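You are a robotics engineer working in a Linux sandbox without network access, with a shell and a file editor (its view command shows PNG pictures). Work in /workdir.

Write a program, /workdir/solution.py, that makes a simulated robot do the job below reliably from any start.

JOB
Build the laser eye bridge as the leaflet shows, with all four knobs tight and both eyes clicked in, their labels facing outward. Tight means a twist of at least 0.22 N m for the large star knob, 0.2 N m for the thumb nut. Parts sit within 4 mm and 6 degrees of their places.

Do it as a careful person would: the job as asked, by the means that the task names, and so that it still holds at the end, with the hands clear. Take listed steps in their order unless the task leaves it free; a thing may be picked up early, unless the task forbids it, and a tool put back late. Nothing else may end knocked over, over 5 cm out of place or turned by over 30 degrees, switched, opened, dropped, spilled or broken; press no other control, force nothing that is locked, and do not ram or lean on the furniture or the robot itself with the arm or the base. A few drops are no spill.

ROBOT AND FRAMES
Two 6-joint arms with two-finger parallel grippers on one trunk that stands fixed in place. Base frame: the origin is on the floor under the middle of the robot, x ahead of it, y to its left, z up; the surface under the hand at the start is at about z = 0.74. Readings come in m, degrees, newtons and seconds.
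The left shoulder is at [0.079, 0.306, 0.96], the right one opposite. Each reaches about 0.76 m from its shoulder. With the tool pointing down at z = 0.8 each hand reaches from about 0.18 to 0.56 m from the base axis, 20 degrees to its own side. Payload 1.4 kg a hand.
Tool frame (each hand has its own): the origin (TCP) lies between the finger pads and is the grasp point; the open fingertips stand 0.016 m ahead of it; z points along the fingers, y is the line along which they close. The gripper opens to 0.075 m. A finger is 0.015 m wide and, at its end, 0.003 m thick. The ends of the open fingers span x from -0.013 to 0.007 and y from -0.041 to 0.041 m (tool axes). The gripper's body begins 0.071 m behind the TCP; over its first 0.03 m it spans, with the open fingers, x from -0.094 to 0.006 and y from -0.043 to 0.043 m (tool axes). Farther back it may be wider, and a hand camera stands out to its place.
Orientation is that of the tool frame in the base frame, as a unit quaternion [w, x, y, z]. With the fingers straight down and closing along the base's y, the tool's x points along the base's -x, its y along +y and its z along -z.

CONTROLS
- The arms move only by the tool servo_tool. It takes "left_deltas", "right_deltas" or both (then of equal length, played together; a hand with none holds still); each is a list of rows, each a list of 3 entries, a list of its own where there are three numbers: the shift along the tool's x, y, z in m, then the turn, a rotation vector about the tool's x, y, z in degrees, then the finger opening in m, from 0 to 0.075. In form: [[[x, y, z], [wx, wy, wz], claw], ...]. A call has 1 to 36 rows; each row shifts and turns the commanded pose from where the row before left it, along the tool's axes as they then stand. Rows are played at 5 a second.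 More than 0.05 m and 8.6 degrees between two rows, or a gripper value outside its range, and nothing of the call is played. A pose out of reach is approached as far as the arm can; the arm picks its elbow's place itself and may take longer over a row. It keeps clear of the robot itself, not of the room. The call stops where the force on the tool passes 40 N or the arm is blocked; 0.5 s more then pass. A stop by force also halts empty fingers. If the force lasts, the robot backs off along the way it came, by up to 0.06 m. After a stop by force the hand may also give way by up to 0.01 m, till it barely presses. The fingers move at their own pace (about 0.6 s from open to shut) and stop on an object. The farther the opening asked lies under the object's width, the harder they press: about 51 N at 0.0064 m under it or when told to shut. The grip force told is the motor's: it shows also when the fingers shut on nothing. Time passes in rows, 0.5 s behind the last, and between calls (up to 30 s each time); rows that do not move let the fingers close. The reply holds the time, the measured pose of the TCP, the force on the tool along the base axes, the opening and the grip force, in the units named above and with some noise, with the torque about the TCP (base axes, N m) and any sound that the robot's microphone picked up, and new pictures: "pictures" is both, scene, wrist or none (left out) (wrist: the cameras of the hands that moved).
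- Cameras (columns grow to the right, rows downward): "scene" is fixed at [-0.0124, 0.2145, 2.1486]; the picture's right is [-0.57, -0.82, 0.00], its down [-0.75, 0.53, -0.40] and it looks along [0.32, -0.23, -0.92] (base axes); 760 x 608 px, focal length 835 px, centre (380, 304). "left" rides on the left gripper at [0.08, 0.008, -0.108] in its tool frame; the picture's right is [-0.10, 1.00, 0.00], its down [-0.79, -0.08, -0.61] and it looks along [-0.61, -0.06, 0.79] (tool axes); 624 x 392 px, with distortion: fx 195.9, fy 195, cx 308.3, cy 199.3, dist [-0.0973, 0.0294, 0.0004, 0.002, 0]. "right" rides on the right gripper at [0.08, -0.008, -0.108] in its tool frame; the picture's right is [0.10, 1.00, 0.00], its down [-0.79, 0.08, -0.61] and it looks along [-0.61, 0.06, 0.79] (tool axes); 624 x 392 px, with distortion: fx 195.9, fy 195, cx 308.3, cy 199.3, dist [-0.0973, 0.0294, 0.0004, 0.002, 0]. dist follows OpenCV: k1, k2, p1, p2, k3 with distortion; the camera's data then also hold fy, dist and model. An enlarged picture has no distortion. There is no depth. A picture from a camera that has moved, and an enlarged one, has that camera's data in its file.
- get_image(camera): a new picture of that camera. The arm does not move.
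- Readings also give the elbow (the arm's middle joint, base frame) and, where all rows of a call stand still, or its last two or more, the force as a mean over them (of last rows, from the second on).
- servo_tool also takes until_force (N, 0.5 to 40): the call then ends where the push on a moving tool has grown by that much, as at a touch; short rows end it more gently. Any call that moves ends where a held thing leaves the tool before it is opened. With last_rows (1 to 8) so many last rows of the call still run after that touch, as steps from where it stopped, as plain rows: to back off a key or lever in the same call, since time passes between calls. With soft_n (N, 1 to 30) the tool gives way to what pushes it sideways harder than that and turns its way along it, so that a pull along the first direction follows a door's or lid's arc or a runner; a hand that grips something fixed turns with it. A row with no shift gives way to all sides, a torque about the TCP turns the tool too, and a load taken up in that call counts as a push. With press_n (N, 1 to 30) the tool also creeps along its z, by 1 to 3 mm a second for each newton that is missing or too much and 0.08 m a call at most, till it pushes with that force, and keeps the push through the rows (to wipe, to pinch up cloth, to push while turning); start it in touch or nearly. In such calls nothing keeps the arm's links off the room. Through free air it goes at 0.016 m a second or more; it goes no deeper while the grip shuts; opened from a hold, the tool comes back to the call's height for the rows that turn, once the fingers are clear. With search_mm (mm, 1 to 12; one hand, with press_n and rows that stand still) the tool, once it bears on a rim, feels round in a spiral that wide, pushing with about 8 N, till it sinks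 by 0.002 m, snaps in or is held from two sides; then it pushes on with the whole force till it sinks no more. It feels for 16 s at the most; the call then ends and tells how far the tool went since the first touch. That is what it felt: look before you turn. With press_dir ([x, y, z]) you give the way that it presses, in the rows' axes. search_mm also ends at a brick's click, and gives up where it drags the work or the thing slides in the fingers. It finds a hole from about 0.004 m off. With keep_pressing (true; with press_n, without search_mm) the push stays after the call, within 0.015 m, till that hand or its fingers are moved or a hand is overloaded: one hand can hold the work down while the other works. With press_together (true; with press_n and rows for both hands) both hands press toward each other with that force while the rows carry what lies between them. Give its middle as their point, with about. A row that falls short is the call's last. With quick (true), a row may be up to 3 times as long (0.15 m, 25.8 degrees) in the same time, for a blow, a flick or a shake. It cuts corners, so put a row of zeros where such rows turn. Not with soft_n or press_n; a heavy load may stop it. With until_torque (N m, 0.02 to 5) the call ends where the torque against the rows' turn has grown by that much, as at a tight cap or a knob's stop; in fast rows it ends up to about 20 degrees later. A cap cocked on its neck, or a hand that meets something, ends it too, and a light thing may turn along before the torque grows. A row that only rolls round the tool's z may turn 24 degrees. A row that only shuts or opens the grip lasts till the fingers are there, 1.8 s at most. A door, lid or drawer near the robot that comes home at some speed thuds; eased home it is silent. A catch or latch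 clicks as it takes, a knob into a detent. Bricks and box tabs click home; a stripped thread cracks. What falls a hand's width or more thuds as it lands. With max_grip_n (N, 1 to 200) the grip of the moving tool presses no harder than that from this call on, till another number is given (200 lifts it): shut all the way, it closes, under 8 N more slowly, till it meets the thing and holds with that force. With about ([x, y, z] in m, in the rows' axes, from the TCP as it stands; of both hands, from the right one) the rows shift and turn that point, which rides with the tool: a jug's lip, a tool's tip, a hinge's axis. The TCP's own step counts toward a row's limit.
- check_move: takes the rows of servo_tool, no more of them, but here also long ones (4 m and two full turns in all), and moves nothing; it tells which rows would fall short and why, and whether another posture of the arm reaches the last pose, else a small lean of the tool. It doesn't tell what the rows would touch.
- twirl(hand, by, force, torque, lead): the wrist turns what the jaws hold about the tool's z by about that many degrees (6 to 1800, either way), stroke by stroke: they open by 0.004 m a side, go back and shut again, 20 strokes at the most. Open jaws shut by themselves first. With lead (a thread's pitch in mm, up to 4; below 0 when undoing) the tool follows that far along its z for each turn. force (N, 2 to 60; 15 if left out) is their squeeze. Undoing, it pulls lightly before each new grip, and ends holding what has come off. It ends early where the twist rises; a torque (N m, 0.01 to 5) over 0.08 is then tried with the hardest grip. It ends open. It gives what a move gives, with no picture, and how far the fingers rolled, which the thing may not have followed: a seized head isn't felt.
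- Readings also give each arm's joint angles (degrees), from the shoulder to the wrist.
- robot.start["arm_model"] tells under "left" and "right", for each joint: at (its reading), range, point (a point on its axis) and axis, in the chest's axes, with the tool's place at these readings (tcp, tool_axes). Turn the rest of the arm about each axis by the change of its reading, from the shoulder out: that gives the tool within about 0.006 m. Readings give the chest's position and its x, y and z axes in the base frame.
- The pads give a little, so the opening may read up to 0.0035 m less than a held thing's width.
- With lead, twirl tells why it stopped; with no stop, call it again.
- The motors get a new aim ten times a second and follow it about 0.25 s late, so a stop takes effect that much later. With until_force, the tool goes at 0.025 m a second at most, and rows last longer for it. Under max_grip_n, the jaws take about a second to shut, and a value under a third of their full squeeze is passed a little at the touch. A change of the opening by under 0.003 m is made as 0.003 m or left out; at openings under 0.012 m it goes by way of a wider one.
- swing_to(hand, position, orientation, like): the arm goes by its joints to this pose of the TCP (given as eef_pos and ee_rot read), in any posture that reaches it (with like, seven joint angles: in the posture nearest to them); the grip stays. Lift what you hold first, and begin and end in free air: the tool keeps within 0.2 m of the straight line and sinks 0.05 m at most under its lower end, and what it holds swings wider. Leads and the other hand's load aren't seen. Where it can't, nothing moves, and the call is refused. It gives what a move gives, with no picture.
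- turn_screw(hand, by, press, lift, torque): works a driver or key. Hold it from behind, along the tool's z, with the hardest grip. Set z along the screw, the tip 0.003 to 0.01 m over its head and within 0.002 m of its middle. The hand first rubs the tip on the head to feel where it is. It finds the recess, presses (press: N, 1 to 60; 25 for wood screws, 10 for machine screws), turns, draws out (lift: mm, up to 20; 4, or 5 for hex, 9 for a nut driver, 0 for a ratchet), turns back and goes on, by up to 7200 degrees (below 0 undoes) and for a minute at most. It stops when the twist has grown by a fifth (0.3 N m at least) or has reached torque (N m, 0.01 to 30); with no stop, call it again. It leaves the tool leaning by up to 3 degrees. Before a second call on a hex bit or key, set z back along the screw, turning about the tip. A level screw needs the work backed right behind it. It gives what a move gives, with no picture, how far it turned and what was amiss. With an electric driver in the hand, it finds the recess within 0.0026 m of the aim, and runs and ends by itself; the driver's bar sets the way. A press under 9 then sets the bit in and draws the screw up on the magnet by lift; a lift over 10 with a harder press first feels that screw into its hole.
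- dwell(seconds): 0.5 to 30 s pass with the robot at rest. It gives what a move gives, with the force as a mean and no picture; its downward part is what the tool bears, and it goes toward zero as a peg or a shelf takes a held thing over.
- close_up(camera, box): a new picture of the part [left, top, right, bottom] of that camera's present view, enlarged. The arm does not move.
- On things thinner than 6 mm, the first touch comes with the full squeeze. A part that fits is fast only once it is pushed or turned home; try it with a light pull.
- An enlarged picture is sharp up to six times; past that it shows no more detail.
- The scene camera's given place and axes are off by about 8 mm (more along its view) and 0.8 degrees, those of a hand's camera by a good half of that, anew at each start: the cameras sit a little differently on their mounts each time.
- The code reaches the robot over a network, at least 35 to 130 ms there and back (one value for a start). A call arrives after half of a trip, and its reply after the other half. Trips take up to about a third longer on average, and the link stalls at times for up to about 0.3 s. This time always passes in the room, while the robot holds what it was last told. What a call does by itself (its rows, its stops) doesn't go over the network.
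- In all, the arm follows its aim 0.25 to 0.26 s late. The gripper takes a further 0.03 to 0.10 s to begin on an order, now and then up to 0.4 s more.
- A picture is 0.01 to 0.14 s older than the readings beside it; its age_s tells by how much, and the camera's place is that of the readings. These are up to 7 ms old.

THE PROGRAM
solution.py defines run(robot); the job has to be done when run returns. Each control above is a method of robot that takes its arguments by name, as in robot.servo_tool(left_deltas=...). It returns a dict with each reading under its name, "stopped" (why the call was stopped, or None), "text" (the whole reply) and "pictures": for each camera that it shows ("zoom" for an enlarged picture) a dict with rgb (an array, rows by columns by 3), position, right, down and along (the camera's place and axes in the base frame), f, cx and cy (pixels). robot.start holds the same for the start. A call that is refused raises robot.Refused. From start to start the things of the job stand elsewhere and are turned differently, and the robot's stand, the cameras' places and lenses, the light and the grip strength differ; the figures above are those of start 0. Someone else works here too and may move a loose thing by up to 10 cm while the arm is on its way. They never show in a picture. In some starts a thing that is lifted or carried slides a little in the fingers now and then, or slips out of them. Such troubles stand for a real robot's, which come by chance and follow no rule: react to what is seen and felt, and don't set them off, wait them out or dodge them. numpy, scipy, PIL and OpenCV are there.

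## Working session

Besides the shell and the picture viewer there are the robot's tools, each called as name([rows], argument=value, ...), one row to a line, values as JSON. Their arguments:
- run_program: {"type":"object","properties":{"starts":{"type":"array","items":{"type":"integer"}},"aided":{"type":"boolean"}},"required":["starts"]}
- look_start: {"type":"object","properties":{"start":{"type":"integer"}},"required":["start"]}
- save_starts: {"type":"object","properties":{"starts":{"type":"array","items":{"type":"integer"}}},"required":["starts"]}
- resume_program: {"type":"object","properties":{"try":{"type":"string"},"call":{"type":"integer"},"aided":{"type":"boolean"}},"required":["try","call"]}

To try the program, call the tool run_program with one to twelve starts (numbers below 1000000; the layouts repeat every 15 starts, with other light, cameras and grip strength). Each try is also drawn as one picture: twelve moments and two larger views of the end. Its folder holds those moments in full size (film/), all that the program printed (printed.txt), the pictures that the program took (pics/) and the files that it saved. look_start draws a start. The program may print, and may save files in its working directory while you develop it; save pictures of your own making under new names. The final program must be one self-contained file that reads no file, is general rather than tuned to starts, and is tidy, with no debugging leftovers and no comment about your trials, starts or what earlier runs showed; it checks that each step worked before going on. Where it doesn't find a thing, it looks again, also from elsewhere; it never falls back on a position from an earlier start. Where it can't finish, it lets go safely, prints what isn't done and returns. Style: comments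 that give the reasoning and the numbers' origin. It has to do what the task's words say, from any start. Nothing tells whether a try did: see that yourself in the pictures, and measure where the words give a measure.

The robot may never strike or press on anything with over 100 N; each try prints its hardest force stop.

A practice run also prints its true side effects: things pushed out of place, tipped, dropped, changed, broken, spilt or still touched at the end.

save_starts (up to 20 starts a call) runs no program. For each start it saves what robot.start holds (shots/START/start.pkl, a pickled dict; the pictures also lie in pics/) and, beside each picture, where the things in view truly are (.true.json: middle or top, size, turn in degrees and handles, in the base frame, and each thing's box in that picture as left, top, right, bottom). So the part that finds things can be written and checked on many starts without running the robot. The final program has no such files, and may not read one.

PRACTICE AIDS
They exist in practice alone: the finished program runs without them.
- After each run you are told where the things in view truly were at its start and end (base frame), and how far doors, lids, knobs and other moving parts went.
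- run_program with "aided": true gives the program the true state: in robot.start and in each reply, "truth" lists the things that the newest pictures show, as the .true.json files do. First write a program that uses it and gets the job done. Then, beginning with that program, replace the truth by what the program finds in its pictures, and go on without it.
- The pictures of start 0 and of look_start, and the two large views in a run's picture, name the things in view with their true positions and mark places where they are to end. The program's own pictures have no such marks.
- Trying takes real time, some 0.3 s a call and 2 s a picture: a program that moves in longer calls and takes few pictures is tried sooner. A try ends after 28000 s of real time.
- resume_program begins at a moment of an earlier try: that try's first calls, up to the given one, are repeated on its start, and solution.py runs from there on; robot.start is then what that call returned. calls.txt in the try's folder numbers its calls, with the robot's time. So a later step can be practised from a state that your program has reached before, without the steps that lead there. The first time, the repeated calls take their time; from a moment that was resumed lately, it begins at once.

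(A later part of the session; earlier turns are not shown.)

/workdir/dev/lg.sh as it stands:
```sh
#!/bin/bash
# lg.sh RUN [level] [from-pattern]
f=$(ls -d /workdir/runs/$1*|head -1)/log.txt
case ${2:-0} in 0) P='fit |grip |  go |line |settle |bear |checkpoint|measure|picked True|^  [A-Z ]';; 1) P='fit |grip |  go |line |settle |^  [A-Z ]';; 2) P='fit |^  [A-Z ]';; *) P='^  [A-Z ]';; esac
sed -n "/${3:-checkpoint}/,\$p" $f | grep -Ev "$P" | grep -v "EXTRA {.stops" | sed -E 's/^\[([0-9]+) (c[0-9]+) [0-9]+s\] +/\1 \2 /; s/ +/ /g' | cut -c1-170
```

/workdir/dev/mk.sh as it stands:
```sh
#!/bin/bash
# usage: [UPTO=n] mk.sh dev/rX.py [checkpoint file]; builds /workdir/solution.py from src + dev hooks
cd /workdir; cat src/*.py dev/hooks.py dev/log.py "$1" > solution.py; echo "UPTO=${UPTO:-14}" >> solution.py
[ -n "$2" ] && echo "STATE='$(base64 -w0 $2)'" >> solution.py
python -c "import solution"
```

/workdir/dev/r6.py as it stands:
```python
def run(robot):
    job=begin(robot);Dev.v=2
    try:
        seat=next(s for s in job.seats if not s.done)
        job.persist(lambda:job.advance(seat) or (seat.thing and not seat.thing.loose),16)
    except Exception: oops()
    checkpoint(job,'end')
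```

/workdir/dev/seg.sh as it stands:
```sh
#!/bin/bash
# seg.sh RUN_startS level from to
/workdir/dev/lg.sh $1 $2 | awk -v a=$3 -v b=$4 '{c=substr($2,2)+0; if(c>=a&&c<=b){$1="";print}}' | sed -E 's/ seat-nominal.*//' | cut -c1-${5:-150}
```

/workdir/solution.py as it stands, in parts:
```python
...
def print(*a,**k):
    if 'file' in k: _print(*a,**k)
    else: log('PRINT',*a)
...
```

```bash
cd /workdir && dev/seg.sh 058_start119 3 188 202 150 | head -30; dev/mk.sh dev/r6.py runs/057_start127/ck0841.bin
```

```text
 c188 line err [0.03 -0.42 -1.07 | -0.07 -0.11 -0.03] F [-0.7, 1.4, 2.0] sag [ 0.02 0.06 -0.12 -0.24 0.06 0.22]
 c188 settle [0.03 -0.42 -1.07 | -0.07 -0.11 -0.03] -> [0.03 -0.42 -1.07 | -0.07 -0.11 -0.03] True 0
 c189 fit post q 1.13 n 114 [-0.21 0.21 -1.31 | 0.15 0.09 0.00] pic 75
 c190 grip 0.0 -> 18.1 52.2 moved [0.80 0.15 -0.10 | -0.06 -0.30 0.05]
 c191 line err [-4.66 1.49 -2.31 | 0.32 1.34 0.15] F [1.6, 0.2, -4.1] sag [ 0.02 0.07 -0.17 0.96 -0.07 0.11]
 c192 fit post q 0.71 n 72 [-9.35 1.78 -0.41 | 0.86 4.31 0.15] pic 76
 c193 fit post q 0.63 n 120 [-12.76 2.23 2.93 | 0.97 6.78 6.69] pic 77
 c193 fit post q 1.19 n 166 [-3.09 0.13 1.89 | -0.18 1.80 -2.28] pic 79
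 c193 fit post q 1.16 n 166 [-2.14 -0.17 3.51 | -1.38 -1.09 -0.27] pic 81
 c193 fit post q 1.16 n 166 [-1.29 0.22 0.68 | -2.00 -2.62 1.29] pic 83
 c193 fit post q 1.19 n 171 [4.65 -1.83 3.88 | -2.97 -6.16 1.91] pic 85
 c193 fit post q 1.19 n 168 [5.78 -3.05 0.63 | -3.02 -6.15 1.55] pic 87
 c193 fit post q 0.67 n 75 [3.38 -1.33 2.73 | -0.51 -0.60 1.78] pic 89
 c193 fit post q 0.68 n 121 [-8.07 1.14 -0.25 | 0.41 3.51 0.04] pic 91
 c194 line err [5.48 -0.58 6.53 | -0.35 -1.50 0.07] F [-0.5, 0.8, -4.4] sag [ 0.02 0.04 -0.49 0.7 -0.07 0.11]
 c195 fit post q 0.86 n 123 [1.48 1.98 -0.65 | 1.02 -0.27 -0.31] pic 93
 c195 picked True moved [0.60 -1.29 1.25 | 0.22 0.07 0.00] in hand pinch [ 0.2 -0.76 133.72]
 c195 === checkpoint 195 post held
 c196 go left [-35. 22. 92. 19. -9. -11.] err [-0.15 0.31 -0.3 0.62 -0.16 -0.05] 3s
 c197 fit post q 0.97 n 128 [7.08 -3.89 1.55 | -1.71 -3.54 -0.76] pic 94
 c197 PRINT Step not done, as the post has slid in the fingers; trying again.
 c198 === checkpoint 198 post held
 c199 go left [-35. 25. 86. 26. -9. -12.] err [0.11 0.09 0.05 0.21 0.01 0.12] 2s
 c200 fit post q 1.08 n 141 [1.20 -0.76 -1.65 | -0.66 -1.41 -0.11] pic 95
 c201 line err [-0.60 0.30 -0.96 | 0.03 0.04 -0.01] F [0.0, -0.9, 0.1] sag [ 0.03 -0.1 -0.33 0.24 -0.03 0.09]
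```

resume_program(try="057_start127", call=841)

```text
start 127: the program ran to its end; ended at 1340 s after 35 calls; force stops 0; side effects: none; picture: runs/059_start127/film.png
truly, at the start (base frame, m): cross bar middle [0.626, -0.08, 0.754], turned 75.0 degrees; bridge post middle [0.63, 0.27, 0.823], turned -90.0 degrees; height spacer middle [0.552, 0.299, 0.749], turned -128.0 degrees; sensor hanger middle [0.442, -0.122, 0.769], turned -86.0 degrees; bridge post middle [0.63, 0.21, 0.823], turned -90.0 degrees; height spacer middle [0.343, 0.282, 0.749], turned -56.0 degrees; sensor hanger middle [0.602, -0.322, 0.769], turned -30.0 degrees; reflector strip middle [0.338, -0.34, 0.748], turned 55.0 degrees; large star knob middle [0.419, 0.047, 0.753], turned 86.0 degrees; thumb nut middle [0.627, 0.343, 0.753], turned -20.0 degrees; laser eye middle [0.371, -0.228, 0.748], turned 122.0 degrees; large star knob middle [0.421, 0.218, 0.753], turned 2.0 degrees; thumb nut middle [0.476, 0.34, 0.753], turned 88.0 degrees; laser eye middle [0.534, -0.424, 0.748], turned 47.0 degrees
truly, at the end (base frame, m): cross bar middle [0.505, -0.051, 0.893], turned 90.0 degrees; bridge post middle [0.505, -0.175, 0.827], turned -91.0 degrees; height spacer middle [0.504, 0.074, 0.87], turned -173.0 degrees; sensor hanger middle [0.495, -0.096, 0.87], turned -90.0 degrees; bridge post middle [0.505, 0.075, 0.827], turned -91.0 degrees; height spacer middle [0.504, -0.175, 0.87], turned -78.0 degrees; sensor hanger middle [0.495, -0.005, 0.87], turned -90.0 degrees; reflector strip middle [0.482, -0.05, 0.756], turned -90.0 degrees; large star knob middle [0.505, -0.175, 0.908], turned 104.0 degrees; thumb nut middle [0.505, -0.096, 0.92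], turned -70.0 degrees; laser eye middle [0.371, -0.228, 0.748], turned 122.0 degrees; large star knob middle [0.505, 0.075, 0.908], turned 60.0 degrees; thumb nut middle [0.476, 0.34, 0.753], turned 88.0 degrees; laser eye middle [0.534, -0.424, 0.748], turned 47.0 degrees; leaflet middle [0.826, 0.023, 0.873], turned -83.0 degrees
```

```bash
cd /workdir && dev/seg.sh 059_start127 3 841 902 150 | grep -E "measure|CAUGHT|gauge|line|PRINT"; dev/mk.sh dev/r6.py runs/056_start117/ck0334.bin
```

```text
 c845 line err [-0.09 -0.01 -0.42 | 0.00 -0.07 -0.21] F [-2.4, 2.7, -0.5] sag [-0.06 -0.07 -0.24 -0.05 -0.04 0.16]
 c847 measure: part-home [-9.17 1.63 19.61 | 0.06 -0.04 -0.06] depth 9.0
 c848 line err [0.56 -0.15 -0.35 | -0.15 -0.06 0.11] F [-4.0, 2.2, 0.2] sag [-0.05 -0.05 -0.22 -0.12 -0.05 0.13]
 c850 measure: part-home [-0.76 -0.32 13.62 | -0.65 -0.86 0.06] depth 9.0
 c853 measure: part-home [-0.09 0.01 12.89 | -0.48 -1.17 -0.40] depth 9.0
 c864 measure: part-home [-1.44 0.69 8.23 | 0.25 1.01 0.06] depth 9.0
 c866 line False err [-1.22 0.39 4.98 | -0.12 0.05 -0.08] F [1.5, -0.7, -0.1] sag [-0.05 -0.04 -0.22 -0.15 -0.05 0.15]
 c868 measure: part-home [0.38 1.12 7.76 | 1.21 -0.43 51.24] depth 9.0
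 c869 CAUGHT True
 c875 gauge thumb nut 7.7 [0.23 -0.35 7.89 | 1.12 0.77 -68.88]
 c876 line err [0.85 -0.83 8.97 | -0.26 0.04 0.11] F [3.6, -1.8, 0.5] sag [-0.05 0.39 -2. 1.89 -0.02 -0. ]
```

resume_program(try="056_start117", call=334)

```text
start 117: the program ran to its end; ended at 615 s after 133 calls; force stops 0; side effects: none; picture: runs/060_start117/film.png
truly, at the start (base frame, m): cross bar middle [0.651, -0.1, 0.754], turned -88.0 degrees; bridge post middle [0.63, 0.42, 0.823], turned -90.0 degrees; height spacer middle [0.485, 0.391, 0.749], turned -124.0 degrees; sensor hanger middle [0.478, -0.082, 0.769], turned -64.0 degrees; bridge post middle [0.63, 0.36, 0.823], turned -90.0 degrees; height spacer middle [0.461, 0.556, 0.749], turned 80.0 degrees; sensor hanger middle [0.38, -0.042, 0.769], turned 68.0 degrees; reflector strip middle [0.428, -0.408, 0.748], turned -2.0 degrees; large star knob middle [0.422, 0.172, 0.753], turned 52.0 degrees; thumb nut middle [0.346, 0.298, 0.753], turned 131.0 degrees; laser eye middle [0.378, 0.049, 0.748], turned -42.0 degrees; large star knob middle [0.559, 0.234, 0.753], turned -39.0 degrees; thumb nut middle [0.639, 0.227, 0.753], turned -53.0 degrees; laser eye middle [0.605, 0.133, 0.748], turned -82.0 degrees
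truly, at the end (base frame, m): cross bar middle [0.504, 0.099, 0.893], turned -90.0 degrees; bridge post middle [0.505, 0.225, 0.827], turned -90.0 degrees; height spacer middle [0.506, 0.226, 0.87], turned -146.0 degrees; sensor hanger middle [0.478, -0.082, 0.769], turned -64.0 degrees; bridge post middle [0.505, -0.025, 0.827], turned -180.0 degrees; height spacer middle [0.505, -0.026, 0.87], turned -2.0 degrees; sensor hanger middle [0.38, -0.042, 0.769], turned 68.0 degrees; reflector strip middle [0.483, 0.1, 0.756], turned -90.0 degrees; large star knob middle [0.422, 0.172, 0.753], turned 52.0 degrees; thumb nut middle [0.346, 0.298, 0.753], turned 131.0 degrees; laser eye middle [0.378, 0.049, 0.748], turned -42.0 degrees; large star knob middle [0.559, 0.234, 0.753], turned -39.0 degrees; thumb nut middle [0.639, 0.227, 0.753], turned -53.0 degrees; leaflet middle [0.815, 0.188, 0.873], turned -80.0 degrees
```

```bash
cd /workdir && dev/seg.sh 060_start117 3 334 480 150 | grep -E "PICK|PUT|picked|gauge|ASIDE|PRINT|SIGHT|grip 0|EXTRA|STOPPED"; dev/seg.sh 060_start117 3 347 356 150 | grep fit
```

```text
 c339 PICK cross bar [590.87 -80.67 747.95] right cost 13.5 tilt 48 open 22 pinch [-45. -5.66 29.99]
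 c347 grip 0.0 -> 6.6 54.0 moved [0.50 -0.41 0.01 | 0.28 0.03 0.32]
 c350 picked True moved [-0.46 -0.92 0.86 | -0.18 0.21 0.64] in hand pinch [-45.71 -5.52 29.66]
 c350 PUT cross bar (330.0 -240.0 740.0 | 40.0 0.0 0.0)
 c353 PRINT Step not done, as the cross bar has slid in the fingers; trying again.
 c354 PUT cross bar (330.0 -240.0 740.0 | 60.0 0.0 0.0)
 c365 PICK cross bar [ 330.24 -239.69 748.82] left cost 2.6 tilt 40 open 26 pinch [45. 0. 28.]
 c375 grip 0.0 -> 6.6 54.0 moved [-0.70 -0.59 -0.36 | -0.06 0.06 0.02]
 c377 picked True moved [3.02 0.42 -0.18 | -0.28 -0.83 0.37] in hand pinch [45.01 0.43 27.73]
 c466 gauge cross bar -0.5 [1.05 0.45 -1.12 | -0.08 -0.90 -0.56]
 c349 fit cross bar q 0.32 n 96 [0.14 -0.26 0.38 | -0.33 0.69 -0.28] pic 179
 c350 fit cross bar q 0.35 n 179 [0.07 -0.13 0.72 | 0.07 -0.63 1.18] pic 180
 c350 fit cross bar q 0.40 n 341 [6.45 -0.76 7.33 | -0.71 -6.19 -1.12] pic 182
 c350 fit cross bar q 0.93 n 425 [-1.17 -1.66 -2.04 | -1.42 8.91 0.56] pic 184
 c350 fit cross bar q 0.81 n 525 [3.23 -1.28 1.20 | 2.03 3.25 0.11] pic 186
 c350 fit cross bar q 0.43 n 466 [-3.52 -0.94 -1.37 | -1.73 1.97 0.35] pic 188
 c350 fit cross bar q 0.92 n 424 [-2.13 -0.99 -0.37 | -1.31 7.98 0.87] pic 190
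 c350 fit cross bar q 0.43 n 466 [2.10 -1.88 -2.48 | -1.89 -3.90 -1.57] pic 192
 c350 fit cross bar q 0.31 n 179 [0.13 -0.20 0.69 | -0.19 0.03 -0.17] pic 194
 c352 fit cross bar q 0.18 n 46 [-4.70 6.03 -1.24 | -0.35 0.90 0.97] pic 196
 c353 fit cross bar q 0.24 n 110 [-5.68 6.66 -3.64 | 0.86 0.36 1.16] pic 197
 c353 fit cross bar q 0.00 n 0 [0.00 0.00 0.00 | 0.00 -0.00 0.00] pic 199
 c353 fit cross bar q 0.93 n 843 [-3.04 1.09 1.46 | 6.93 5.64 0.88] pic 201
 c353 fit cross bar q 0.54 n 323 [0.07 1.42 1.35 | 0.18 1.09 0.93] pic 203
 c353 fit cross bar q 0.54 n 431 [1.81 2.94 19.20 | 4.96 -1.84 0.71] pic 205
 c353 fit cross bar q 0.53 n 543 [2.04 4.64 20.28 | 7.89 -2.36 0.69] pic 207
 c353 fit cross bar q 0.35 n 221 [-2.15 2.36 -1.05 | 0.77 0.69 0.90] pic 209
 c353 fit cross bar q 0.19 n 101 [-3.56 6.27 2.48 | 3.20 0.56 1.25] pic 211
 c356 fit cross bar q 0.83 n 392 [-0.13 -0.17 -0.14 | -0.24 0.11 -0.20] pic 213
```

```bash
cd /workdir && dev/seg.sh 060_start117 3 377 470 130 | grep -E "measure|feel|go " | cut -c1-110; for d in runs/054* runs/056* runs/057*; do awk '/=== checkpoint/{n=0} /feel \[/{n++} /gauge cross bar/{printf "%d ", n; exit}' $d/log.txt; done; echo
```

```text
 c378 go left [-22. 11. 99. 26. -7. -12.] err [-0.09 0.62 -0.01 -0.37 -0.73 0.14] 4s
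 c383 measure: part-home [-7.72 1.94 30.88 | 0.14 0.76 -0.29] depth 25.0
 c393 measure: part-home [-0.64 -0.81 28.84 | -0.30 -0.18 0.08] depth 25.0
 c397 measure: part-home [0.79 0.29 29.17 | 0.02 -0.58 0.13] depth 25.0
 c401 measure: part-home [1.35 1.19 22.07 | 0.80 -0.69 0.06] depth 25.0
 c408 feel [-1.77 0.85 -2.42 | 0.62 -0.16 -0.30]
 c411 measure: part-home [0.40 2.01 19.55 | 1.94 -0.46 0.34] depth 25.0
 c415 measure: part-home [-1.24 2.45 28.58 | 1.74 0.57 0.56] depth 25.0
 c422 measure: part-home [1.41 0.75 29.32 | -0.33 -1.17 -0.02] depth 25.0
 c427 measure: part-home [0.57 -0.97 27.28 | -0.77 -0.63 0.03] depth 25.0
 c432 measure: part-home [1.53 0.55 29.05 | -0.50 -1.15 -0.08] depth 25.0
 c438 measure: part-home [-0.03 0.57 28.34 | -0.61 -0.59 0.16] depth 25.0
 c447 measure: part-home [2.45 -0.17 24.23 | -0.25 -0.50 0.53] depth 25.0
 c454 feel [-3.53 3.13 -10.02 | 0.51 1.12 0.25]
 c458 measure: part-home [0.21 1.62 12.75 | -0.04 0.13 -0.64] depth 25.0
0 0 0 0 0 0 0 0 1 0 1 1 0 0 0 0 0 1 0 0 0 0 0 0 
```

```bash
cd /workdir && python dev/build.py && cp -r src src_run061 && cp solution.py clean_run061.py && python -c "import solution" && sed -n 1,40p solution.py && grep -n -i -E "trial|earlier|debug|todo|\bruns?\b|\bstarts\b|truth|open\(|pickle|imwrite|\.save|measured in|practice" solution.py | cut -c1-160; grep -c "print(" solution.py
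```

```text
unused []
2917 lines
"""Builds the laser eye bridge that the leaflet shows.

The arms are soft and read their own pose a few degrees wrong, while the parts fit within a
millimetre. So the program works by sight:

1. Each hand looks at its own fingers and at the screwed-down base from several sides. That gives
   the errors of its joints and of its camera's mount.
2. The loose parts are found by colour and measured by laying their outlines on enlarged pictures.
3. For each step of the leaflet a planner picks arm and grasp. Where no single grasp reaches from the
   part to its place, the part is set down on the way and taken anew.
4. Above its place the held part and the place are measured in the same picture, lined up, and
   joined. Each step is checked before the next begins.

Lengths are in metres and angles in radians, except where a table says millimetres or degrees.
"""
import itertools
from collections import namedtuple

import cv2
import numpy as np
from scipy.optimize import least_squares
from scipy.spatial import ConvexHull
from scipy.spatial.transform import Rotation

MM = 1e-3
DEG = np.pi / 180
TABLE = 0.74                    # the table's top, from the task
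UP = np.array([0., 0., 1.])


class Mishap(Exception):
    """Something did not go as planned; the step can be tried again."""


class GiveUp(Exception):
    """The job cannot be finished."""


# ----------------------------------------------------------------------------------------------
# Poses: 4 x 4 matrices, or stacks of them
11:4. Above its place the held part and the place are measured in the same picture, lined up, and
339:        """A body through rings that run counterclockwise, stacked along their normal."""
1427:        starts, finishes = ([via for via in raised(end) if free(end, via)] for end in ends)
1428:        ways = sorted(([ends[0], a, b, goal] for a, b in itertools.product(starts, finishes)), key=extent)
1660:    def run(self):
1765:        starts = seek(BASE.shape, about(self.base.T[:3, 3], turn(2, np.arange(-2, 3) * DEG)) @ self.base.T, view, 0.05)
1767:                for T in starts[:2] for reach in (SHORT_REACH, LONG_REACH)]
2745:        Calibrator(bench).run()
2907:def run(robot):
4
```

run_program(starts=[129,130,131,132,133,134,135,136,137,138,139,140])

```text
start 129: the program ran to its end; ended at 2782 s after 1731 calls; force stops 0; side effects: none; picture: runs/061_start129/film.png
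truly, at the start (base frame, m): cross bar middle [0.662, -0.242, 0.754], turned 3.0 degrees; bridge post middle [0.63, 0.42, 0.823], turned -90.0 degrees; height spacer middle [0.599, 0.532, 0.749], turned 154.0 degrees; sensor hanger middle [0.422, -0.265, 0.769], turned -178.0 degrees; bridge post middle [0.63, 0.36, 0.823], turned -90.0 degrees; height spacer middle [0.251, 0.452, 0.749], turned 88.0 degrees; sensor hanger middle [0.585, -0.342, 0.769], turned 93.0 degrees; reflector strip middle [0.405, -0.138, 0.748], turned 153.0 degrees; large star knob middle [0.594, 0.244, 0.753], turned 141.0 degrees; thumb nut middle [0.382, 0.141, 0.753], turned 107.0 degrees; laser eye middle [0.562, -0.103, 0.748], turned -9.0 degrees; large star knob middle [0.566, 0.144, 0.753], turned -147.0 degrees; thumb nut middle [0.442, 0.299, 0.753], turned -46.0 degrees; laser eye middle [0.405, 0.016, 0.748], turned -127.0 degrees
truly, at the end (base frame, m): cross bar middle [0.505, 0.099, 0.893], turned 90.0 degrees; bridge post middle [0.505, 0.225, 0.827], turned -91.0 degrees; height spacer middle [0.505, -0.025, 0.87], turned 98.0 degrees; sensor hanger middle [0.493, 0.054, 0.87], turned -90.0 degrees; bridge post middle [0.505, -0.025, 0.827], turned 179.0 degrees; height spacer middle [0.505, 0.225, 0.87], turned -77.0 degrees; sensor hanger middle [0.493, 0.145, 0.87], turned -90.0 degrees; reflector strip middle [0.483, 0.1, 0.756], turned 90.0 degrees; large star knob middle [0.505, 0.225, 0.908], turned 127.0 degrees; thumb nut middle [0.504, 0.144, 0.912], turned -168.0 degrees; laser eye middle [0.562, -0.103, 0.748], turned -9.0 degrees; large star knob middle [0.505, -0.025, 0.908], turned 173.0 degrees; thumb nut middle [0.505, 0.054, 0.912], turned -5.0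 degrees; laser eye middle [0.482, 0.054, 0.87], turned -90.0 degrees
cannot be made out; trying again.
Step not done, as the markings of the laser eye cannot be made out; trying again.
Step not done, as the markings of the laser eye cannot be made out; trying again.
Step not done, as the markings of the laser eye cannot be made out; trying again.
Step not done, as the markings of the laser eye cannot be made out; trying again.
Step not done, as the markings of the laser eye cannot be made out; trying again.
Step not done, as the markings of the laser eye cannot be made out; trying again.
Step not done, as the markings of the laser eye cannot be made out; trying again.
Step not done, as the markings of the laser eye cannot be made out; trying again.
Step not done, as the markings of the laser eye cannot be made out; trying again.
Step not done, as the markings of the laser eye cannot be made out; trying again.
Step not done, as the markings of the laser eye cannot be made out; trying again.
Step not done, as the markings of the laser eye cannot be made out; trying again.
Step not done, as the markings of the laser eye cannot be made out; trying again.
Step not done, as the markings of the laser eye cannot be made out; trying again.
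Step not done, as the markings of the laser eye cannot be made out; trying again.
Step not done, as the markings of the laser eye cannot be made out; trying again.
Step not done, as the markings of the laser eye cannot be made out; trying again.
Step not done, as the markings of the laser eye cannot be made out; trying again.
Step not done, as the markings of the laser eye cannot be made out; trying again.
Step not done, as the markings of the laser eye cannot be made out; trying again.
Step not done, as the markings of the laser eye cannot be made out; trying again.
Step not done, as the markings of the laser eye cannot be made out; trying again.
Step not done, as the markings of the laser eye cannot be made out; trying again.
Step not done, as the markings of the laser eye cannot be made out; trying again.
Step not done, as the markings of the laser eye cannot be made out; trying again.
Step not done, as the markings of the laser eye cannot be made out; trying again.
Step not done, as the markings of the laser eye cannot be made out; trying again.
Step not done, as the markings of the laser eye cannot be made out; trying again.
Step not done, as the markings of the laser eye cannot be made out; trying again.
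Stopped, as the laser eye cannot be put in its place. Not in place and fast: laser eye.

start 130: the program ran to its end; ended at 2326 s after 1374 calls; force stops 0; side effects: none; picture: runs/061_start130/film.png
truly, at the start (base frame, m): cross bar middle [0.698, -0.297, 0.754], turned -106.0 degrees; bridge post middle [0.63, 0.42, 0.823], turned -90.0 degrees; height spacer middle [0.545, 0.503, 0.749], turned -38.0 degrees; sensor hanger middle [0.416, 0.013, 0.769], turned 172.0 degrees; bridge post middle [0.63, 0.36, 0.823], turned -90.0 degrees; height spacer middle [0.597, 0.114, 0.749], turned 66.0 degrees; sensor hanger middle [0.477, -0.179, 0.769], turned -65.0 degrees; reflector strip middle [0.559, -0.338, 0.748], turned 56.0 degrees; large star knob middle [0.474, 0.361, 0.753], turned -66.0 degrees; thumb nut middle [0.357, 0.172, 0.753], turned -75.0 degrees; laser eye middle [0.38, -0.106, 0.748], turned -136.0 degrees; large star knob middle [0.66, 0.498, 0.753], turned 24.0 degrees; thumb nut middle [0.595, 0.215, 0.753], turned -179.0 degrees; laser eye middle [0.227, -0.124, 0.748], turned -179.0 degrees
truly, at the end (base frame, m): cross bar middle [0.505, 0.1, 0.893], turned -90.0 degrees; bridge post middle [0.505, 0.225, 0.827], turned -91.0 degrees; height spacer middle [0.504, -0.025, 0.87], turned -105.0 degrees; sensor hanger middle [0.494, 0.146, 0.87], turned -90.0 degrees; bridge post middle [0.505, -0.025, 0.827], turned 179.0 degrees; height spacer middle [0.505, 0.225, 0.87], turned 94.0 degrees; sensor hanger middle [0.493, 0.055, 0.87], turned -90.0 degrees; reflector strip middle [0.482, 0.1, 0.756], turned 90.0 degrees; large star knob middle [0.505, -0.025, 0.908], turned -73.0 degrees; thumb nut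 middle [0.505, 0.055, 0.912], turned -116.0 degrees; laser eye middle [0.482, 0.146, 0.87], turned -90.0 degrees; large star knob middle [0.505, 0.225, 0.908], turned 2.0 degrees; thumb nut middle [0.505, 0.145, 0.912], turned -162.0 degrees; laser eye middle [0.482, 0.055, 0.87], turned -90.0 degrees
Step not done, as the right hand did not get there (stopped in row 5 (right hand): the held thing left the tool; the commanded pose is now the measured one); trying again.
Step not done, as the cross bar has slid in the fingers; trying again.
Step not done, as the right hand did not get there (stopped in row 6 (right hand): the held thing left the tool; the commanded pose is now the measured one); trying again.
The bridge is built: all four knobs are tight and both eyes are clicked in.

start 131: the program ran to its end; ended at 2737 s after 1589 calls; force stops 0; side effects: none; picture: runs/061_start131/film.png
truly, at the start (base frame, m): cross bar middle [0.662, -0.182, 0.754], turned -81.0 degrees; bridge post middle [0.63, 0.27, 0.823], turned -90.0 degrees; height spacer middle [0.562, 0.029, 0.749], turned 51.0 degrees; sensor hanger middle [0.571, -0.185, 0.769], turned 23.0 degrees; bridge post middle [0.63, 0.21, 0.823], turned -90.0 degrees; height spacer middle [0.418, 0.07, 0.749], turned -70.0 degrees; sensor hanger middle [0.517, -0.393, 0.769], turned 111.0 degrees; reflector strip middle [0.406, -0.328, 0.748], turned -33.0 degrees; large star knob middle [0.598, 0.103, 0.753], turned -12.0 degrees; thumb nut middle [0.459, 0.302, 0.753], turned 159.0 degrees; laser eye middle [0.406, -0.083, 0.748], turned -105.0 degrees; large star knob middle [0.66, 0.107, 0.753], turned 33.0 degrees; thumb nut middle [0.351, 0.088, 0.753], turned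 -41.0 degrees; laser eye middle [0.54, -0.278, 0.748], turned 123.0 degrees
truly, at the end (base frame, m): cross bar middle [0.505, -0.051, 0.893], turned -90.0 degrees; bridge post middle [0.505, -0.175, 0.827], turned -91.0 degrees; height spacer middle [0.505, 0.074, 0.87], turned -12.0 degrees; sensor hanger middle [0.493, -0.005, 0.87], turned -90.0 degrees; bridge post middle [0.505, 0.075, 0.827], turned -91.0 degrees; height spacer middle [0.505, -0.176, 0.87], turned -84.0 degrees; sensor hanger middle [0.494, -0.095, 0.87], turned -90.0 degrees; reflector strip middle [0.482, -0.05, 0.756], turned 90.0 degrees; large star knob middle [0.505, -0.175, 0.908], turned 170.0 degrees; thumb nut middle [0.505, -0.006, 0.912], turned -179.0 degrees; laser eye middle [0.482, -0.095, 0.87], turned -90.0 degrees; large star knob middle [0.505, 0.075, 0.908], turned 10.0 degrees; thumb nut middle [0.505, -0.096, 0.912], turned -65.0 degrees; laser eye middle [0.482, -0.005, 0.87], turned -90.0 degrees
Step not done, as the cross bar cannot be made out in the hand; trying again.
Step not done, as the cross bar has slid in the fingers; trying again.
Step not done, as the hanger has slid in the fingers; trying again.
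The bridge is built: all four knobs are tight and both eyes are clicked in.

start 132: the program did not end by itself; ended at 355 s after 261 calls; force stops 0; side effects: bridge spacer is still touched; picture: runs/061_start132/film.png
truly, at the start (base frame, m): cross bar middle [0.651, -0.1, 0.754], turned -88.0 degrees; bridge post middle [0.63, 0.42, 0.823], turned -90.0 degrees; height spacer middle [0.485, 0.391, 0.749], turned -124.0 degrees; sensor hanger middle [0.478, -0.082, 0.769], turned -64.0 degrees; bridge post middle [0.63, 0.36, 0.823], turned -90.0 degrees; height spacer middle [0.461, 0.556, 0.749], turned 80.0 degrees; sensor hanger middle [0.38, -0.042, 0.769], turned 68.0 degrees; reflector strip middle [0.428, -0.408, 0.748], turned -2.0 degrees; large star knob middle [0.422, 0.172, 0.753], turned 52.0 degrees; thumb nut middle [0.346, 0.298, 0.753], turned 131.0 degrees; laser eye middle [0.378, 0.049, 0.748], turned -42.0 degrees; large star knob middle [0.559, 0.234, 0.753], turned -39.0 degrees; thumb nut middle [0.639, 0.227, 0.753], turned -53.0 degrees; laser eye middle [0.605, 0.133, 0.748], turned -82.0 degrees
truly, at the end (base frame, m): cross bar middle [0.651, -0.1, 0.754], turned -88.0 degrees; bridge post middle [0.505, 0.225, 0.827], turned -90.0 degrees; height spacer middle [0.482, 0.39, 0.779], turned -124.0 degrees; sensor hanger middle [0.478, -0.082, 0.769], turned -64.0 degrees; bridge post middle [0.505, -0.025, 0.827], turned 180.0 degrees; height spacer middle [0.505, -0.025, 0.87], turned 0.0 degrees; sensor hanger middle [0.38, -0.042, 0.769], turned 68.0 degrees; reflector strip middle [0.483, 0.1, 0.756], turned -90.0 degrees; large star knob middle [0.422, 0.172, 0.753], turned 52.0 degrees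; thumb nut middle [0.346, 0.298, 0.753], turned 131.0 degrees; laser eye middle [0.378, 0.049, 0.748], turned -42.0 degrees; large star knob middle [0.559, 0.234, 0.753], turned -39.0 degrees; thumb nut middle [0.639, 0.227, 0.753], turned -53.0 degrees; laser eye middle [0.605, 0.133, 0.748], turned -82.0 degrees; leaflet middle [0.815, 0.188, 0.873], turned -80.0 degrees

start 133: the program ran to its end; ended at 3048 s after 1943 calls; force stops 0; side effects: none; picture: runs/061_start133/film.png
truly, at the start (base frame, m): cross bar middle [0.634, -0.228, 0.754], turned -89.0 degrees; bridge post middle [0.63, 0.32, 0.823], turned -90.0 degrees; height spacer middle [0.601, 0.162, 0.749], turned -167.0 degrees; sensor hanger middle [0.497, -0.222, 0.769], turned 19.0 degrees; bridge post middle [0.63, 0.26, 0.823], turned -90.0 degrees; height spacer middle [0.433, 0.337, 0.749], turned -29.0 degrees; sensor hanger middle [0.261, -0.061, 0.769], turned 78.0 degrees; reflector strip middle [0.625, -0.472, 0.748], turned -82.0 degrees; large star knob middle [0.395, 0.028, 0.753], turned -26.0 degrees; thumb nut middle [0.512, 0.171, 0.753], turned -177.0 degrees; laser eye middle [0.536, -0.344, 0.748], turned 106.0 degrees; large star knob middle [0.597, 0.036, 0.753], turned 136.0 degrees; thumb nut middle [0.36, 0.122, 0.753], turned 29.0 degrees; laser eye middle [0.346, -0.286, 0.748], turned -85.0 degrees
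truly, at the end (base frame, m): cross bar middle [0.505, -0.001, 0.893], turned -90.0 degrees; bridge post middle [0.505, -0.125, 0.827], turned -91.0 degrees; height spacer middle [0.506, -0.125, 0.87], turned -174.0 degrees; sensor hanger middle [0.494, -0.045, 0.87], turned -90.0 degrees; bridge post middle [0.505, 0.125, 0.827], turned -90.0 degrees; height spacer middle [0.504, 0.125, 0.87], turned -100.0 degrees; sensor hanger middle [0.493, 0.045, 0.87], turned -90.0 degrees; reflector strip middle [0.483, 0.0, 0.756], turned 90.0 degrees; large star knob middle [0.505, -0.125, 0.908], turned -77.0 degrees; thumb nut middle [0.505, 0.044, 0.912], turned -127.0 degrees; laser eye middle [0.482, 0.045, 0.87], turned -90.0 degrees; large star knob middle [0.505, 0.125, 0.908], turned 175.0 degrees; thumb nut middle [0.505, -0.046, 0.912], turned -7.0 degrees; laser eye middle [0.482, -0.045, 0.87], turned -90.0 degrees
Step not done, as the hanger does not go into its seat; trying again.
Step not done, as the hanger does not go into its seat; trying again.
Step not done, as the hanger does not go into its seat; trying again.
Step not done, as the hanger does not go into its seat; trying again.
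Step not done, as the hanger has slid in the fingers; trying again.
The bridge is built: all four knobs are tight and both eyes are clicked in.

start 134: the program ran to its end; ended at 2276 s after 1325 calls; force stops 0; side effects: none; picture: runs/061_start134/film.png
truly, at the start (base frame, m): cross bar middle [0.66, -0.146, 0.754], turned 75.0 degrees; bridge post middle [0.63, 0.22, 0.823], turned -90.0 degrees; height spacer middle [0.379, -0.112, 0.749], turned 121.0 degrees; sensor hanger middle [0.411, -0.263, 0.769], turned -25.0 degrees; bridge post middle [0.63, 0.16, 0.823], turned -90.0 degrees; height spacer middle [0.586, 0.073, 0.749], turned 58.0 degrees; sensor hanger middle [0.396, -0.353, 0.769], turned -38.0 degrees; reflector strip middle [0.709, -0.538, 0.748], turned -50.0 degrees; large star knob middle [0.355, 0.193, 0.753], turned -133.0 degrees; thumb nut middle [0.563, -0.03, 0.753], turned -134.0 degrees; laser eye middle [0.371, -0.174, 0.748], turned -95.0 degrees; large star knob middle [0.285, -0.041, 0.753], turned 89.0 degrees; thumb nut middle [0.561, 0.27, 0.753], turned 133.0 degrees; laser eye middle [0.455, -0.554, 0.748], turned 95.0 degrees
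truly, at the end (base frame, m): cross bar middle [0.505, -0.1, 0.893], turned 90.0 degrees; bridge post middle [0.505, -0.225, 0.827], turned -91.0 degrees; height spacer middle [0.505, -0.226, 0.87], turned 55.0 degrees; sensor hanger middle [0.493, -0.056, 0.87], turned -90.0 degrees; bridge post middle [0.505, 0.025, 0.827], turned -91.0 degrees; height spacer middle [0.504, 0.024, 0.87], turned 53.0 degrees; sensor hanger middle [0.494, -0.146, 0.87], turned -90.0 degrees; reflector strip middle [0.483, -0.1, 0.756], turned 90.0 degrees; large star knob middle [0.505, 0.025, 0.908], turned 179.0 degrees; thumb nut middle [0.505, -0.145, 0.912], turned -128.0 degrees; laser eye middle [0.482, -0.146, 0.87], turned -90.0 degrees; large star knob middle [0.505, -0.225, 0.908], turned -23.0 degrees; thumb nut middle [0.505, -0.055, 0.912], turned 122.0 degrees; laser eye middle [0.482, -0.056, 0.87], turned -90.0 degrees
The bridge is built: all four knobs are tight and both eyes are clicked in.

start 135: the program ran to its end; ended at 2296 s after 1399 calls; force stops 0; side effects: none; picture: runs/061_start135/film.png
truly, at the start (base frame, m): cross bar middle [0.665, -0.28, 0.754], turned -100.0 degrees; bridge post middle [0.63, 0.22, 0.823], turned -90.0 degrees; height spacer middle [0.45, 0.337, 0.749], turned -55.0 degrees; sensor hanger middle [0.31, -0.345, 0.769], turned -74.0 degrees; bridge post middle [0.63, 0.16, 0.823], turned -90.0 degrees; height spacer middle [0.31, 0.256, 0.749], turned -21.0 degrees; sensor hanger middle [0.319, -0.466, 0.769], turned -38.0 degrees; reflector strip middle [0.45, -0.437, 0.748], turned -104.0 degrees; large star knob middle [0.672, 0.023, 0.753], turned 63.0 degrees; thumb nut middle [0.553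, 0.244, 0.753], turned -95.0 degrees; laser eye middle [0.558, -0.557, 0.748], turned -10.0 degrees; large star knob middle [0.461, 0.251, 0.753], turned 108.0 degrees; thumb nut middle [0.309, 0.096, 0.753], turned -121.0 degrees; laser eye middle [0.414, -0.272, 0.748], turned -101.0 degrees
truly, at the end (base frame, m): cross bar middle [0.505, -0.101, 0.893], turned -90.0 degrees; bridge post middle [0.505, -0.225, 0.827], turned -91.0 degrees; height spacer middle [0.505, 0.024, 0.87], turned -172.0 degrees; sensor hanger middle [0.493, -0.055, 0.87], turned -90.0 degrees; bridge post middle [0.505, 0.025, 0.827], turned -91.0 degrees; height spacer middle [0.505, -0.226, 0.87], turned -71.0 degrees; sensor hanger middle [0.493, -0.146, 0.87], turned -90.0 degrees; reflector strip middle [0.483, -0.1, 0.756], turned 90.0 degrees; large star knob middle [0.505, 0.025, 0.908], turned 23.0 degrees; thumb nut middle [0.505, -0.056, 0.912], turned -125.0 degrees; laser eye middle [0.482, -0.055, 0.87], turned -90.0 degrees; large star knob middle [0.505, -0.225, 0.908], turned 66.0 degrees; thumb nut middle [0.505, -0.146, 0.912], turned 171.0 degrees; laser eye middle [0.482, -0.146, 0.87], turned -90.0 degrees
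Step not done, as the laser eye has slid in the fingers; trying again.
The bridge is built: all four knobs are tight and both eyes are clicked in.

start 136: the program ran to its end; ended at 2299 s after 1337 calls; force stops 0; side effects: none; picture: runs/061_start136/film.png
truly, at the start (base frame, m): cross bar middle [0.523, -0.354, 0.754], turned -1.0 degrees; bridge post middle [0.63, 0.32, 0.823], turned -90.0 degrees; height spacer middle [0.587, 0.391, 0.749], turned -44.0 degrees; sensor hanger middle [0.442, -0.227, 0.769], turned -179.0 degrees; bridge post middle [0.63, 0.26, 0.823], turned -90.0 degrees; height spacer middle [0.734, 0.27, 0.749], turned 52.0 degrees; sensor hanger middle [0.353, -0.022, 0.769], turned 118.0 degrees; reflector strip middle [0.713, -0.452, 0.748], turned -174.0 degrees; large star knob middle [0.425, -0.02, 0.753], turned -99.0 degrees; thumb nut middle [0.434, 0.263, 0.753], turned -108.0 degrees; laser eye middle [0.36, -0.243, 0.748], turned 156.0 degrees; large star knob middle [0.349, 0.432, 0.753], turned -78.0 degrees; thumb nut middle [0.581, 0.16, 0.753], turned -92.0 degrees; laser eye middle [0.598, -0.122, 0.748], turned 33.0 degrees
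truly, at the end (base frame, m): cross bar middle [0.506, -0.001, 0.893], turned 90.0 degrees; bridge post middle [0.505, -0.125, 0.827], turned -91.0 degrees; height spacer middle [0.506, -0.125, 0.87], turned -45.0 degrees; sensor hanger middle [0.494, 0.044, 0.87], turned -90.0 degrees; bridge post middle [0.505, 0.125, 0.827], turned -91.0 degrees; height spacer middle [0.505, 0.124, 0.87], turned 7.0 degrees; sensor hanger middle [0.494, -0.045, 0.87], turned -90.0 degrees; reflector strip middle [0.483, 0.0, 0.756], turned -90.0 degrees; large star knob middle [0.505, -0.125, 0.908], turned -71.0 degrees; thumb nut middle [0.505, 0.044, 0.912], turned 172.0 degrees; laser eye middle [0.483, -0.045, 0.87], turned -90.0 degrees; large star knob middle [0.505, 0.125, 0.908], turned -63.0 degrees; thumb nut middle [0.506, -0.046, 0.912], turned -65.0 degrees; laser eye middle [0.482, 0.044, 0.87], turned -90.0 degrees
The bridge is built: all four knobs are tight and both eyes are clicked in.

start 137: the program ran to its end; ended at 2432 s after 1372 calls; force stops 0; side effects: none; picture: runs/061_start137/film.png
truly, at the start (base frame, m): cross bar middle [0.675, -0.198, 0.754], turned 86.0 degrees; bridge post middle [0.63, 0.32, 0.823], turned -90.0 degrees; height spacer middle [0.357, 0.082, 0.749], turned -174.0 degrees; sensor hanger middle [0.536, -0.247, 0.769], turned -32.0 degrees; bridge post middle [0.63, 0.26, 0.823], turned -90.0 degrees; height spacer middle [0.604, 0.416, 0.749], turned 30.0 degrees; sensor hanger middle [0.564, -0.13, 0.769], turned 123.0 degrees; reflector strip middle [0.389, -0.473, 0.748], turned 136.0 degrees; large star knob middle [0.486, 0.276, 0.753], turned -149.0 degrees; thumb nut middle [0.432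, 0.082, 0.753], turned 0.0 degrees; laser eye middle [0.237, -0.171, 0.748], turned 25.0 degrees; large star knob middle [0.535, 0.358, 0.753], turned -169.0 degrees; thumb nut middle [0.562, 0.231, 0.753], turned 74.0 degrees; laser eye middle [0.356, -0.147, 0.748], turned 157.0 degrees
truly, at the end (base frame, m): cross bar middle [0.505, 0.001, 0.893], turned 90.0 degrees; bridge post middle [0.505, -0.125, 0.827], turned -91.0 degrees; height spacer middle [0.505, -0.126, 0.87], turned 143.0 degrees; sensor hanger middle [0.494, -0.045, 0.87], turned -90.0 degrees; bridge post middle [0.505, 0.125, 0.827], turned -92.0 degrees; height spacer middle [0.505, 0.125, 0.87], turned 1.0 degrees; sensor hanger middle [0.494, 0.046, 0.87], turned -90.0 degrees; reflector strip middle [0.483, 0.0, 0.756], turned -90.0 degrees; large star knob middle [0.505, 0.125, 0.908], turned 177.0 degrees; thumb nut middle [0.505, 0.046, 0.912], turned 6.0 degrees; laser eye middle [0.482, -0.045, 0.87], turned -90.0 degrees; large star knob middle [0.505, -0.125, 0.908], turned 127.0 degrees; thumb nut middle [0.505, -0.044, 0.912], turned 55.0 degrees; laser eye middle [0.482, 0.046, 0.87], turned -90.0 degrees
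The bridge is built: all four knobs are tight and both eyes are clicked in.

start 138: the program ran to its end; ended at 2268 s after 1397 calls; force stops 0; side effects: none; picture: runs/061_start138/film.png
truly, at the start (base frame, m): cross bar middle [0.628, -0.046, 0.754], turned 86.0 degrees; bridge post middle [0.63, 0.37, 0.823], turned -90.0 degrees; height spacer middle [0.396, 0.048, 0.749], turned 169.0 degrees; sensor hanger middle [0.735, -0.189, 0.769], turned 142.0 degrees; bridge post middle [0.63, 0.31, 0.823], turned -90.0 degrees; height spacer middle [0.531, 0.45, 0.749], turned -49.0 degrees; sensor hanger middle [0.421, -0.384, 0.769], turned 2.0 degrees; reflector strip middle [0.52, -0.203, 0.748], turned 162.0 degrees; large star knob middle [0.438, 0.19, 0.753], turned 134.0 degrees; thumb nut middle [0.373, 0.35, 0.753], turned -90.0 degrees; laser eye middle [0.622, -0.456, 0.748], turned -18.0 degrees; large star knob middle [0.607, 0.185, 0.753], turned 132.0 degrees; thumb nut middle [0.372, 0.395, 0.753], turned 167.0 degrees; laser eye middle [0.516, -0.415, 0.748], turned 144.0 degrees
truly, at the end (base frame, m): cross bar middle [0.505, 0.049, 0.893], turned 90.0 degrees; bridge post middle [0.505, 0.175, 0.827], turned -91.0 degrees; height spacer middle [0.505, -0.075, 0.87], turned 131.0 degrees; sensor hanger middle [0.493, 0.095, 0.87], turned -90.0 degrees; bridge post middle [0.505, -0.075, 0.827], turned 179.0 degrees; height spacer middle [0.505, 0.175, 0.87], turned 35.0 degrees; sensor hanger middle [0.494, 0.005, 0.87], turned -90.0 degrees; reflector strip middle [0.483, 0.05, 0.756], turned -90.0 degrees; large star knob middle [0.505, -0.075, 0.908], turned 106.0 degrees; thumb nut middle [0.505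, 0.004, 0.912], turned -77.0 degrees; laser eye middle [0.482, 0.095, 0.87], turned -90.0 degrees; large star knob middle [0.505, 0.175, 0.908], turned 130.0 degrees; thumb nut middle [0.505, 0.094, 0.912], turned -176.0 degrees; laser eye middle [0.482, 0.005, 0.87], turned -90.0 degrees
The bridge is built: all four knobs are tight and both eyes are clicked in.

start 139: the program ran to its end; ended at 2232 s after 1240 calls; force stops 0; side effects: none; picture: runs/061_start139/film.png
truly, at the start (base frame, m): cross bar middle [0.616, -0.102, 0.754], turned 83.0 degrees; bridge post middle [0.63, 0.32, 0.823], turned -90.0 degrees; height spacer middle [0.563, 0.277, 0.749], turned 45.0 degrees; sensor hanger middle [0.419, -0.14, 0.769], turned -75.0 degrees; bridge post middle [0.63, 0.26, 0.823], turned -90.0 degrees; height spacer middle [0.564, 0.164, 0.749], turned 34.0 degrees; sensor hanger middle [0.432, -0.324, 0.769], turned -168.0 degrees; reflector strip middle [0.328, -0.421, 0.748], turned -14.0 degrees; large star knob middle [0.339, 0.06, 0.753], turned -18.0 degrees; thumb nut middle [0.471, 0.47, 0.753], turned -156.0 degrees; laser eye middle [0.582, -0.392, 0.748], turned -98.0 degrees; large star knob middle [0.567, 0.081, 0.753], turned 12.0 degrees; thumb nut middle [0.398, 0.384, 0.753], turned 160.0 degrees; laser eye middle [0.704, -0.262, 0.748], turned 173.0 degrees
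truly, at the end (base frame, m): cross bar middle [0.505, 0.0, 0.893], turned 90.0 degrees; bridge post middle [0.505, 0.125, 0.827], turned -91.0 degrees; height spacer middle [0.505, -0.125, 0.87], turned 31.0 degrees; sensor hanger middle [0.493, -0.045, 0.87], turned -90.0 degrees; bridge post middle [0.505, -0.125, 0.827], turned 179.0 degrees; height spacer middle [0.505, 0.125, 0.87], turned -1.0 degrees; sensor hanger middle [0.494, 0.046, 0.87], turned -91.0 degrees; reflector strip middle [0.483, 0.0, 0.756], turned 90.0 degrees; large star knob middle [0.505, -0.125, 0.908], turned -72.0 degrees; thumb nut middle [0.505, -0.045, 0.912], turned 174.0 degrees; laser eye middle [0.482, -0.044, 0.87], turned -90.0 degrees; large star knob middle [0.505, 0.125, 0.908], turned 9.0 degrees; thumb nut middle [0.505, 0.045, 0.912], turned 178.0 degrees; laser eye middle [0.482, 0.046, 0.87], turned -91.0 degrees
The bridge is built: all four knobs are tight and both eyes are clicked in.

start 140: the program ran to its end; ended at 2438 s after 1434 calls; force stops 0; side effects: none; picture: runs/061_start140/film.png
truly, at the start (base frame, m): cross bar middle [0.619, -0.218, 0.754], turned -67.0 degrees; bridge post middle [0.63, 0.42, 0.823], turned -90.0 degrees; height spacer middle [0.574, 0.131, 0.749], turned -69.0 degrees; sensor hanger middle [0.583, -0.406, 0.769], turned -148.0 degrees; bridge post middle [0.63, 0.36, 0.823], turned -90.0 degrees; height spacer middle [0.276, 0.366, 0.749], turned 129.0 degrees; sensor hanger middle [0.262, 0.053, 0.769], turned 70.0 degrees; reflector strip middle [0.436, -0.24, 0.748], turned 176.0 degrees; large star knob middle [0.583, 0.275, 0.753], turned 101.0 degrees; thumb nut middle [0.624,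 0.223, 0.753], turned 16.0 degrees; laser eye middle [0.342, -0.061, 0.748], turned 79.0 degrees; large star knob middle [0.418, 0.556, 0.753], turned -55.0 degrees; thumb nut middle [0.555, 0.34, 0.753], turned -128.0 degrees; laser eye middle [0.395, -0.173, 0.748], turned -107.0 degrees
truly, at the end (base frame, m): cross bar middle [0.505, 0.099, 0.893], turned -90.0 degrees; bridge post middle [0.505, 0.225, 0.827], turned -91.0 degrees; sensor hanger middle [0.493, 0.055, 0.87], turned -90.0 degrees; bridge post middle [0.505, -0.025, 0.827], turned -91.0 degrees; height spacer middle [0.505, 0.224, 0.87], turned -20.0 degrees; sensor hanger middle [0.493, 0.145, 0.87], turned -90.0 degrees; reflector strip middle [0.483, 0.1, 0.756], turned -90.0 degrees; large star knob middle [0.505, 0.225, 0.908], turned 131.0 degrees; thumb nut middle [0.505, 0.144, 0.912], turned 14.0 degrees; laser eye middle [0.481, 0.055, 0.87], turned -90.0 degrees; large star knob middle [0.505, -0.025, 0.908], turned -132.0 degrees; thumb nut middle [0.504, 0.054, 0.912], turned -175.0 degrees; laser eye middle [0.482, 0.145, 0.87], turned -91.0 degrees
The bridge is built: all four knobs are tight and both eyes are clicked in.
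```

```bash
cd /workdir; ls -la --time-style=full-iso runs/061_start132 | head -20; cat runs/061_start132/printed.txt; tail -14 runs/061_start132/calls.txt; ls -la --time-style=full-iso runs/061_start132/pics | tail -5;  for s in 129 130 131 132 133 134 135 136 137 138 139 140; do echo $s $(stat -c %y runs/061_start$s/film.png | cut -c12-19) $(stat -c %y $(ls runs/061_start$s/pics/* | head -1) | cut -c12-19); done; free -m; dmesg 2>/dev/null | tail -5
```

```text
total 1424
drwxr-xr-x   4 agent agent    4096 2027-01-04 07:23:21.417465379 +0000 .
drwxr-xr-x 195 agent agent    4096 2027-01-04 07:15:39.457448495 +0000 ..
-rw-r--r--   1 agent agent    5592 1970-01-01 00:00:00.000000000 +0000 calls.txt
drwxr-xr-x   2 agent agent    4096 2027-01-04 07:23:21.117465368 +0000 film
-rw-r--r--   1 agent agent 1263709 1970-01-01 00:00:00.000000000 +0000 film.png
drwxr-xr-x   2 agent agent   12288 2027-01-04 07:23:01.577353838 +0000 pics
-rw-r--r--   1 agent agent       0 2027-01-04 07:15:19.421167075 +0000 printed.txt
-rw-r--r--   1 agent agent  156844 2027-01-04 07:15:18.955204743 +0000 solution.py
248 337.8 s close_up
249 340.1 s servo_tool
250 340.2 s get_image
251 346.6 s servo_tool
252 347.8 s servo_tool
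253 347.9 s close_up
254 348.9 s servo_tool
255 350.3 s servo_tool
256 350.4 s close_up
257 351.8 s servo_tool
258 351.9 s close_up
259 353.2 s servo_tool
260 355.0 s servo_tool
261 355.0 s close_up
-rw-r--r-- 1 agent agent 249215 1970-01-01 00:00:00.000000000 +0000 285_zoom.png
-rw-r--r-- 1 agent agent    198 1970-01-01 00:00:00.000000000 +0000 287_zoom.json
-rw-r--r-- 1 agent agent 250349 1970-01-01 00:00:00.000000000 +0000 287_zoom.png
-rw-r--r-- 1 agent agent    199 1970-01-01 00:00:00.000000000 +0000 290_zoom.json
-rw-r--r-- 1 agent agent 252869 1970-01-01 00:00:00.000000000 +0000 290_zoom.png
129 00:00:00 00:00:00
130 00:00:00 00:00:00
131 00:00:00 00:00:00
132 00:00:00 00:00:00
133 00:00:00 00:00:00
134 00:00:00 00:00:00
135 00:00:00 00:00:00
136 00:00:00 00:00:00
137 00:00:00 00:00:00
138 00:00:00 00:00:00
139 00:00:00 00:00:00
140 00:00:00 00:00:00
               total        used        free      shared  buff/cache   available
Mem:            3984         429        3397          13         454        3555
Swap:              0           0           0
```

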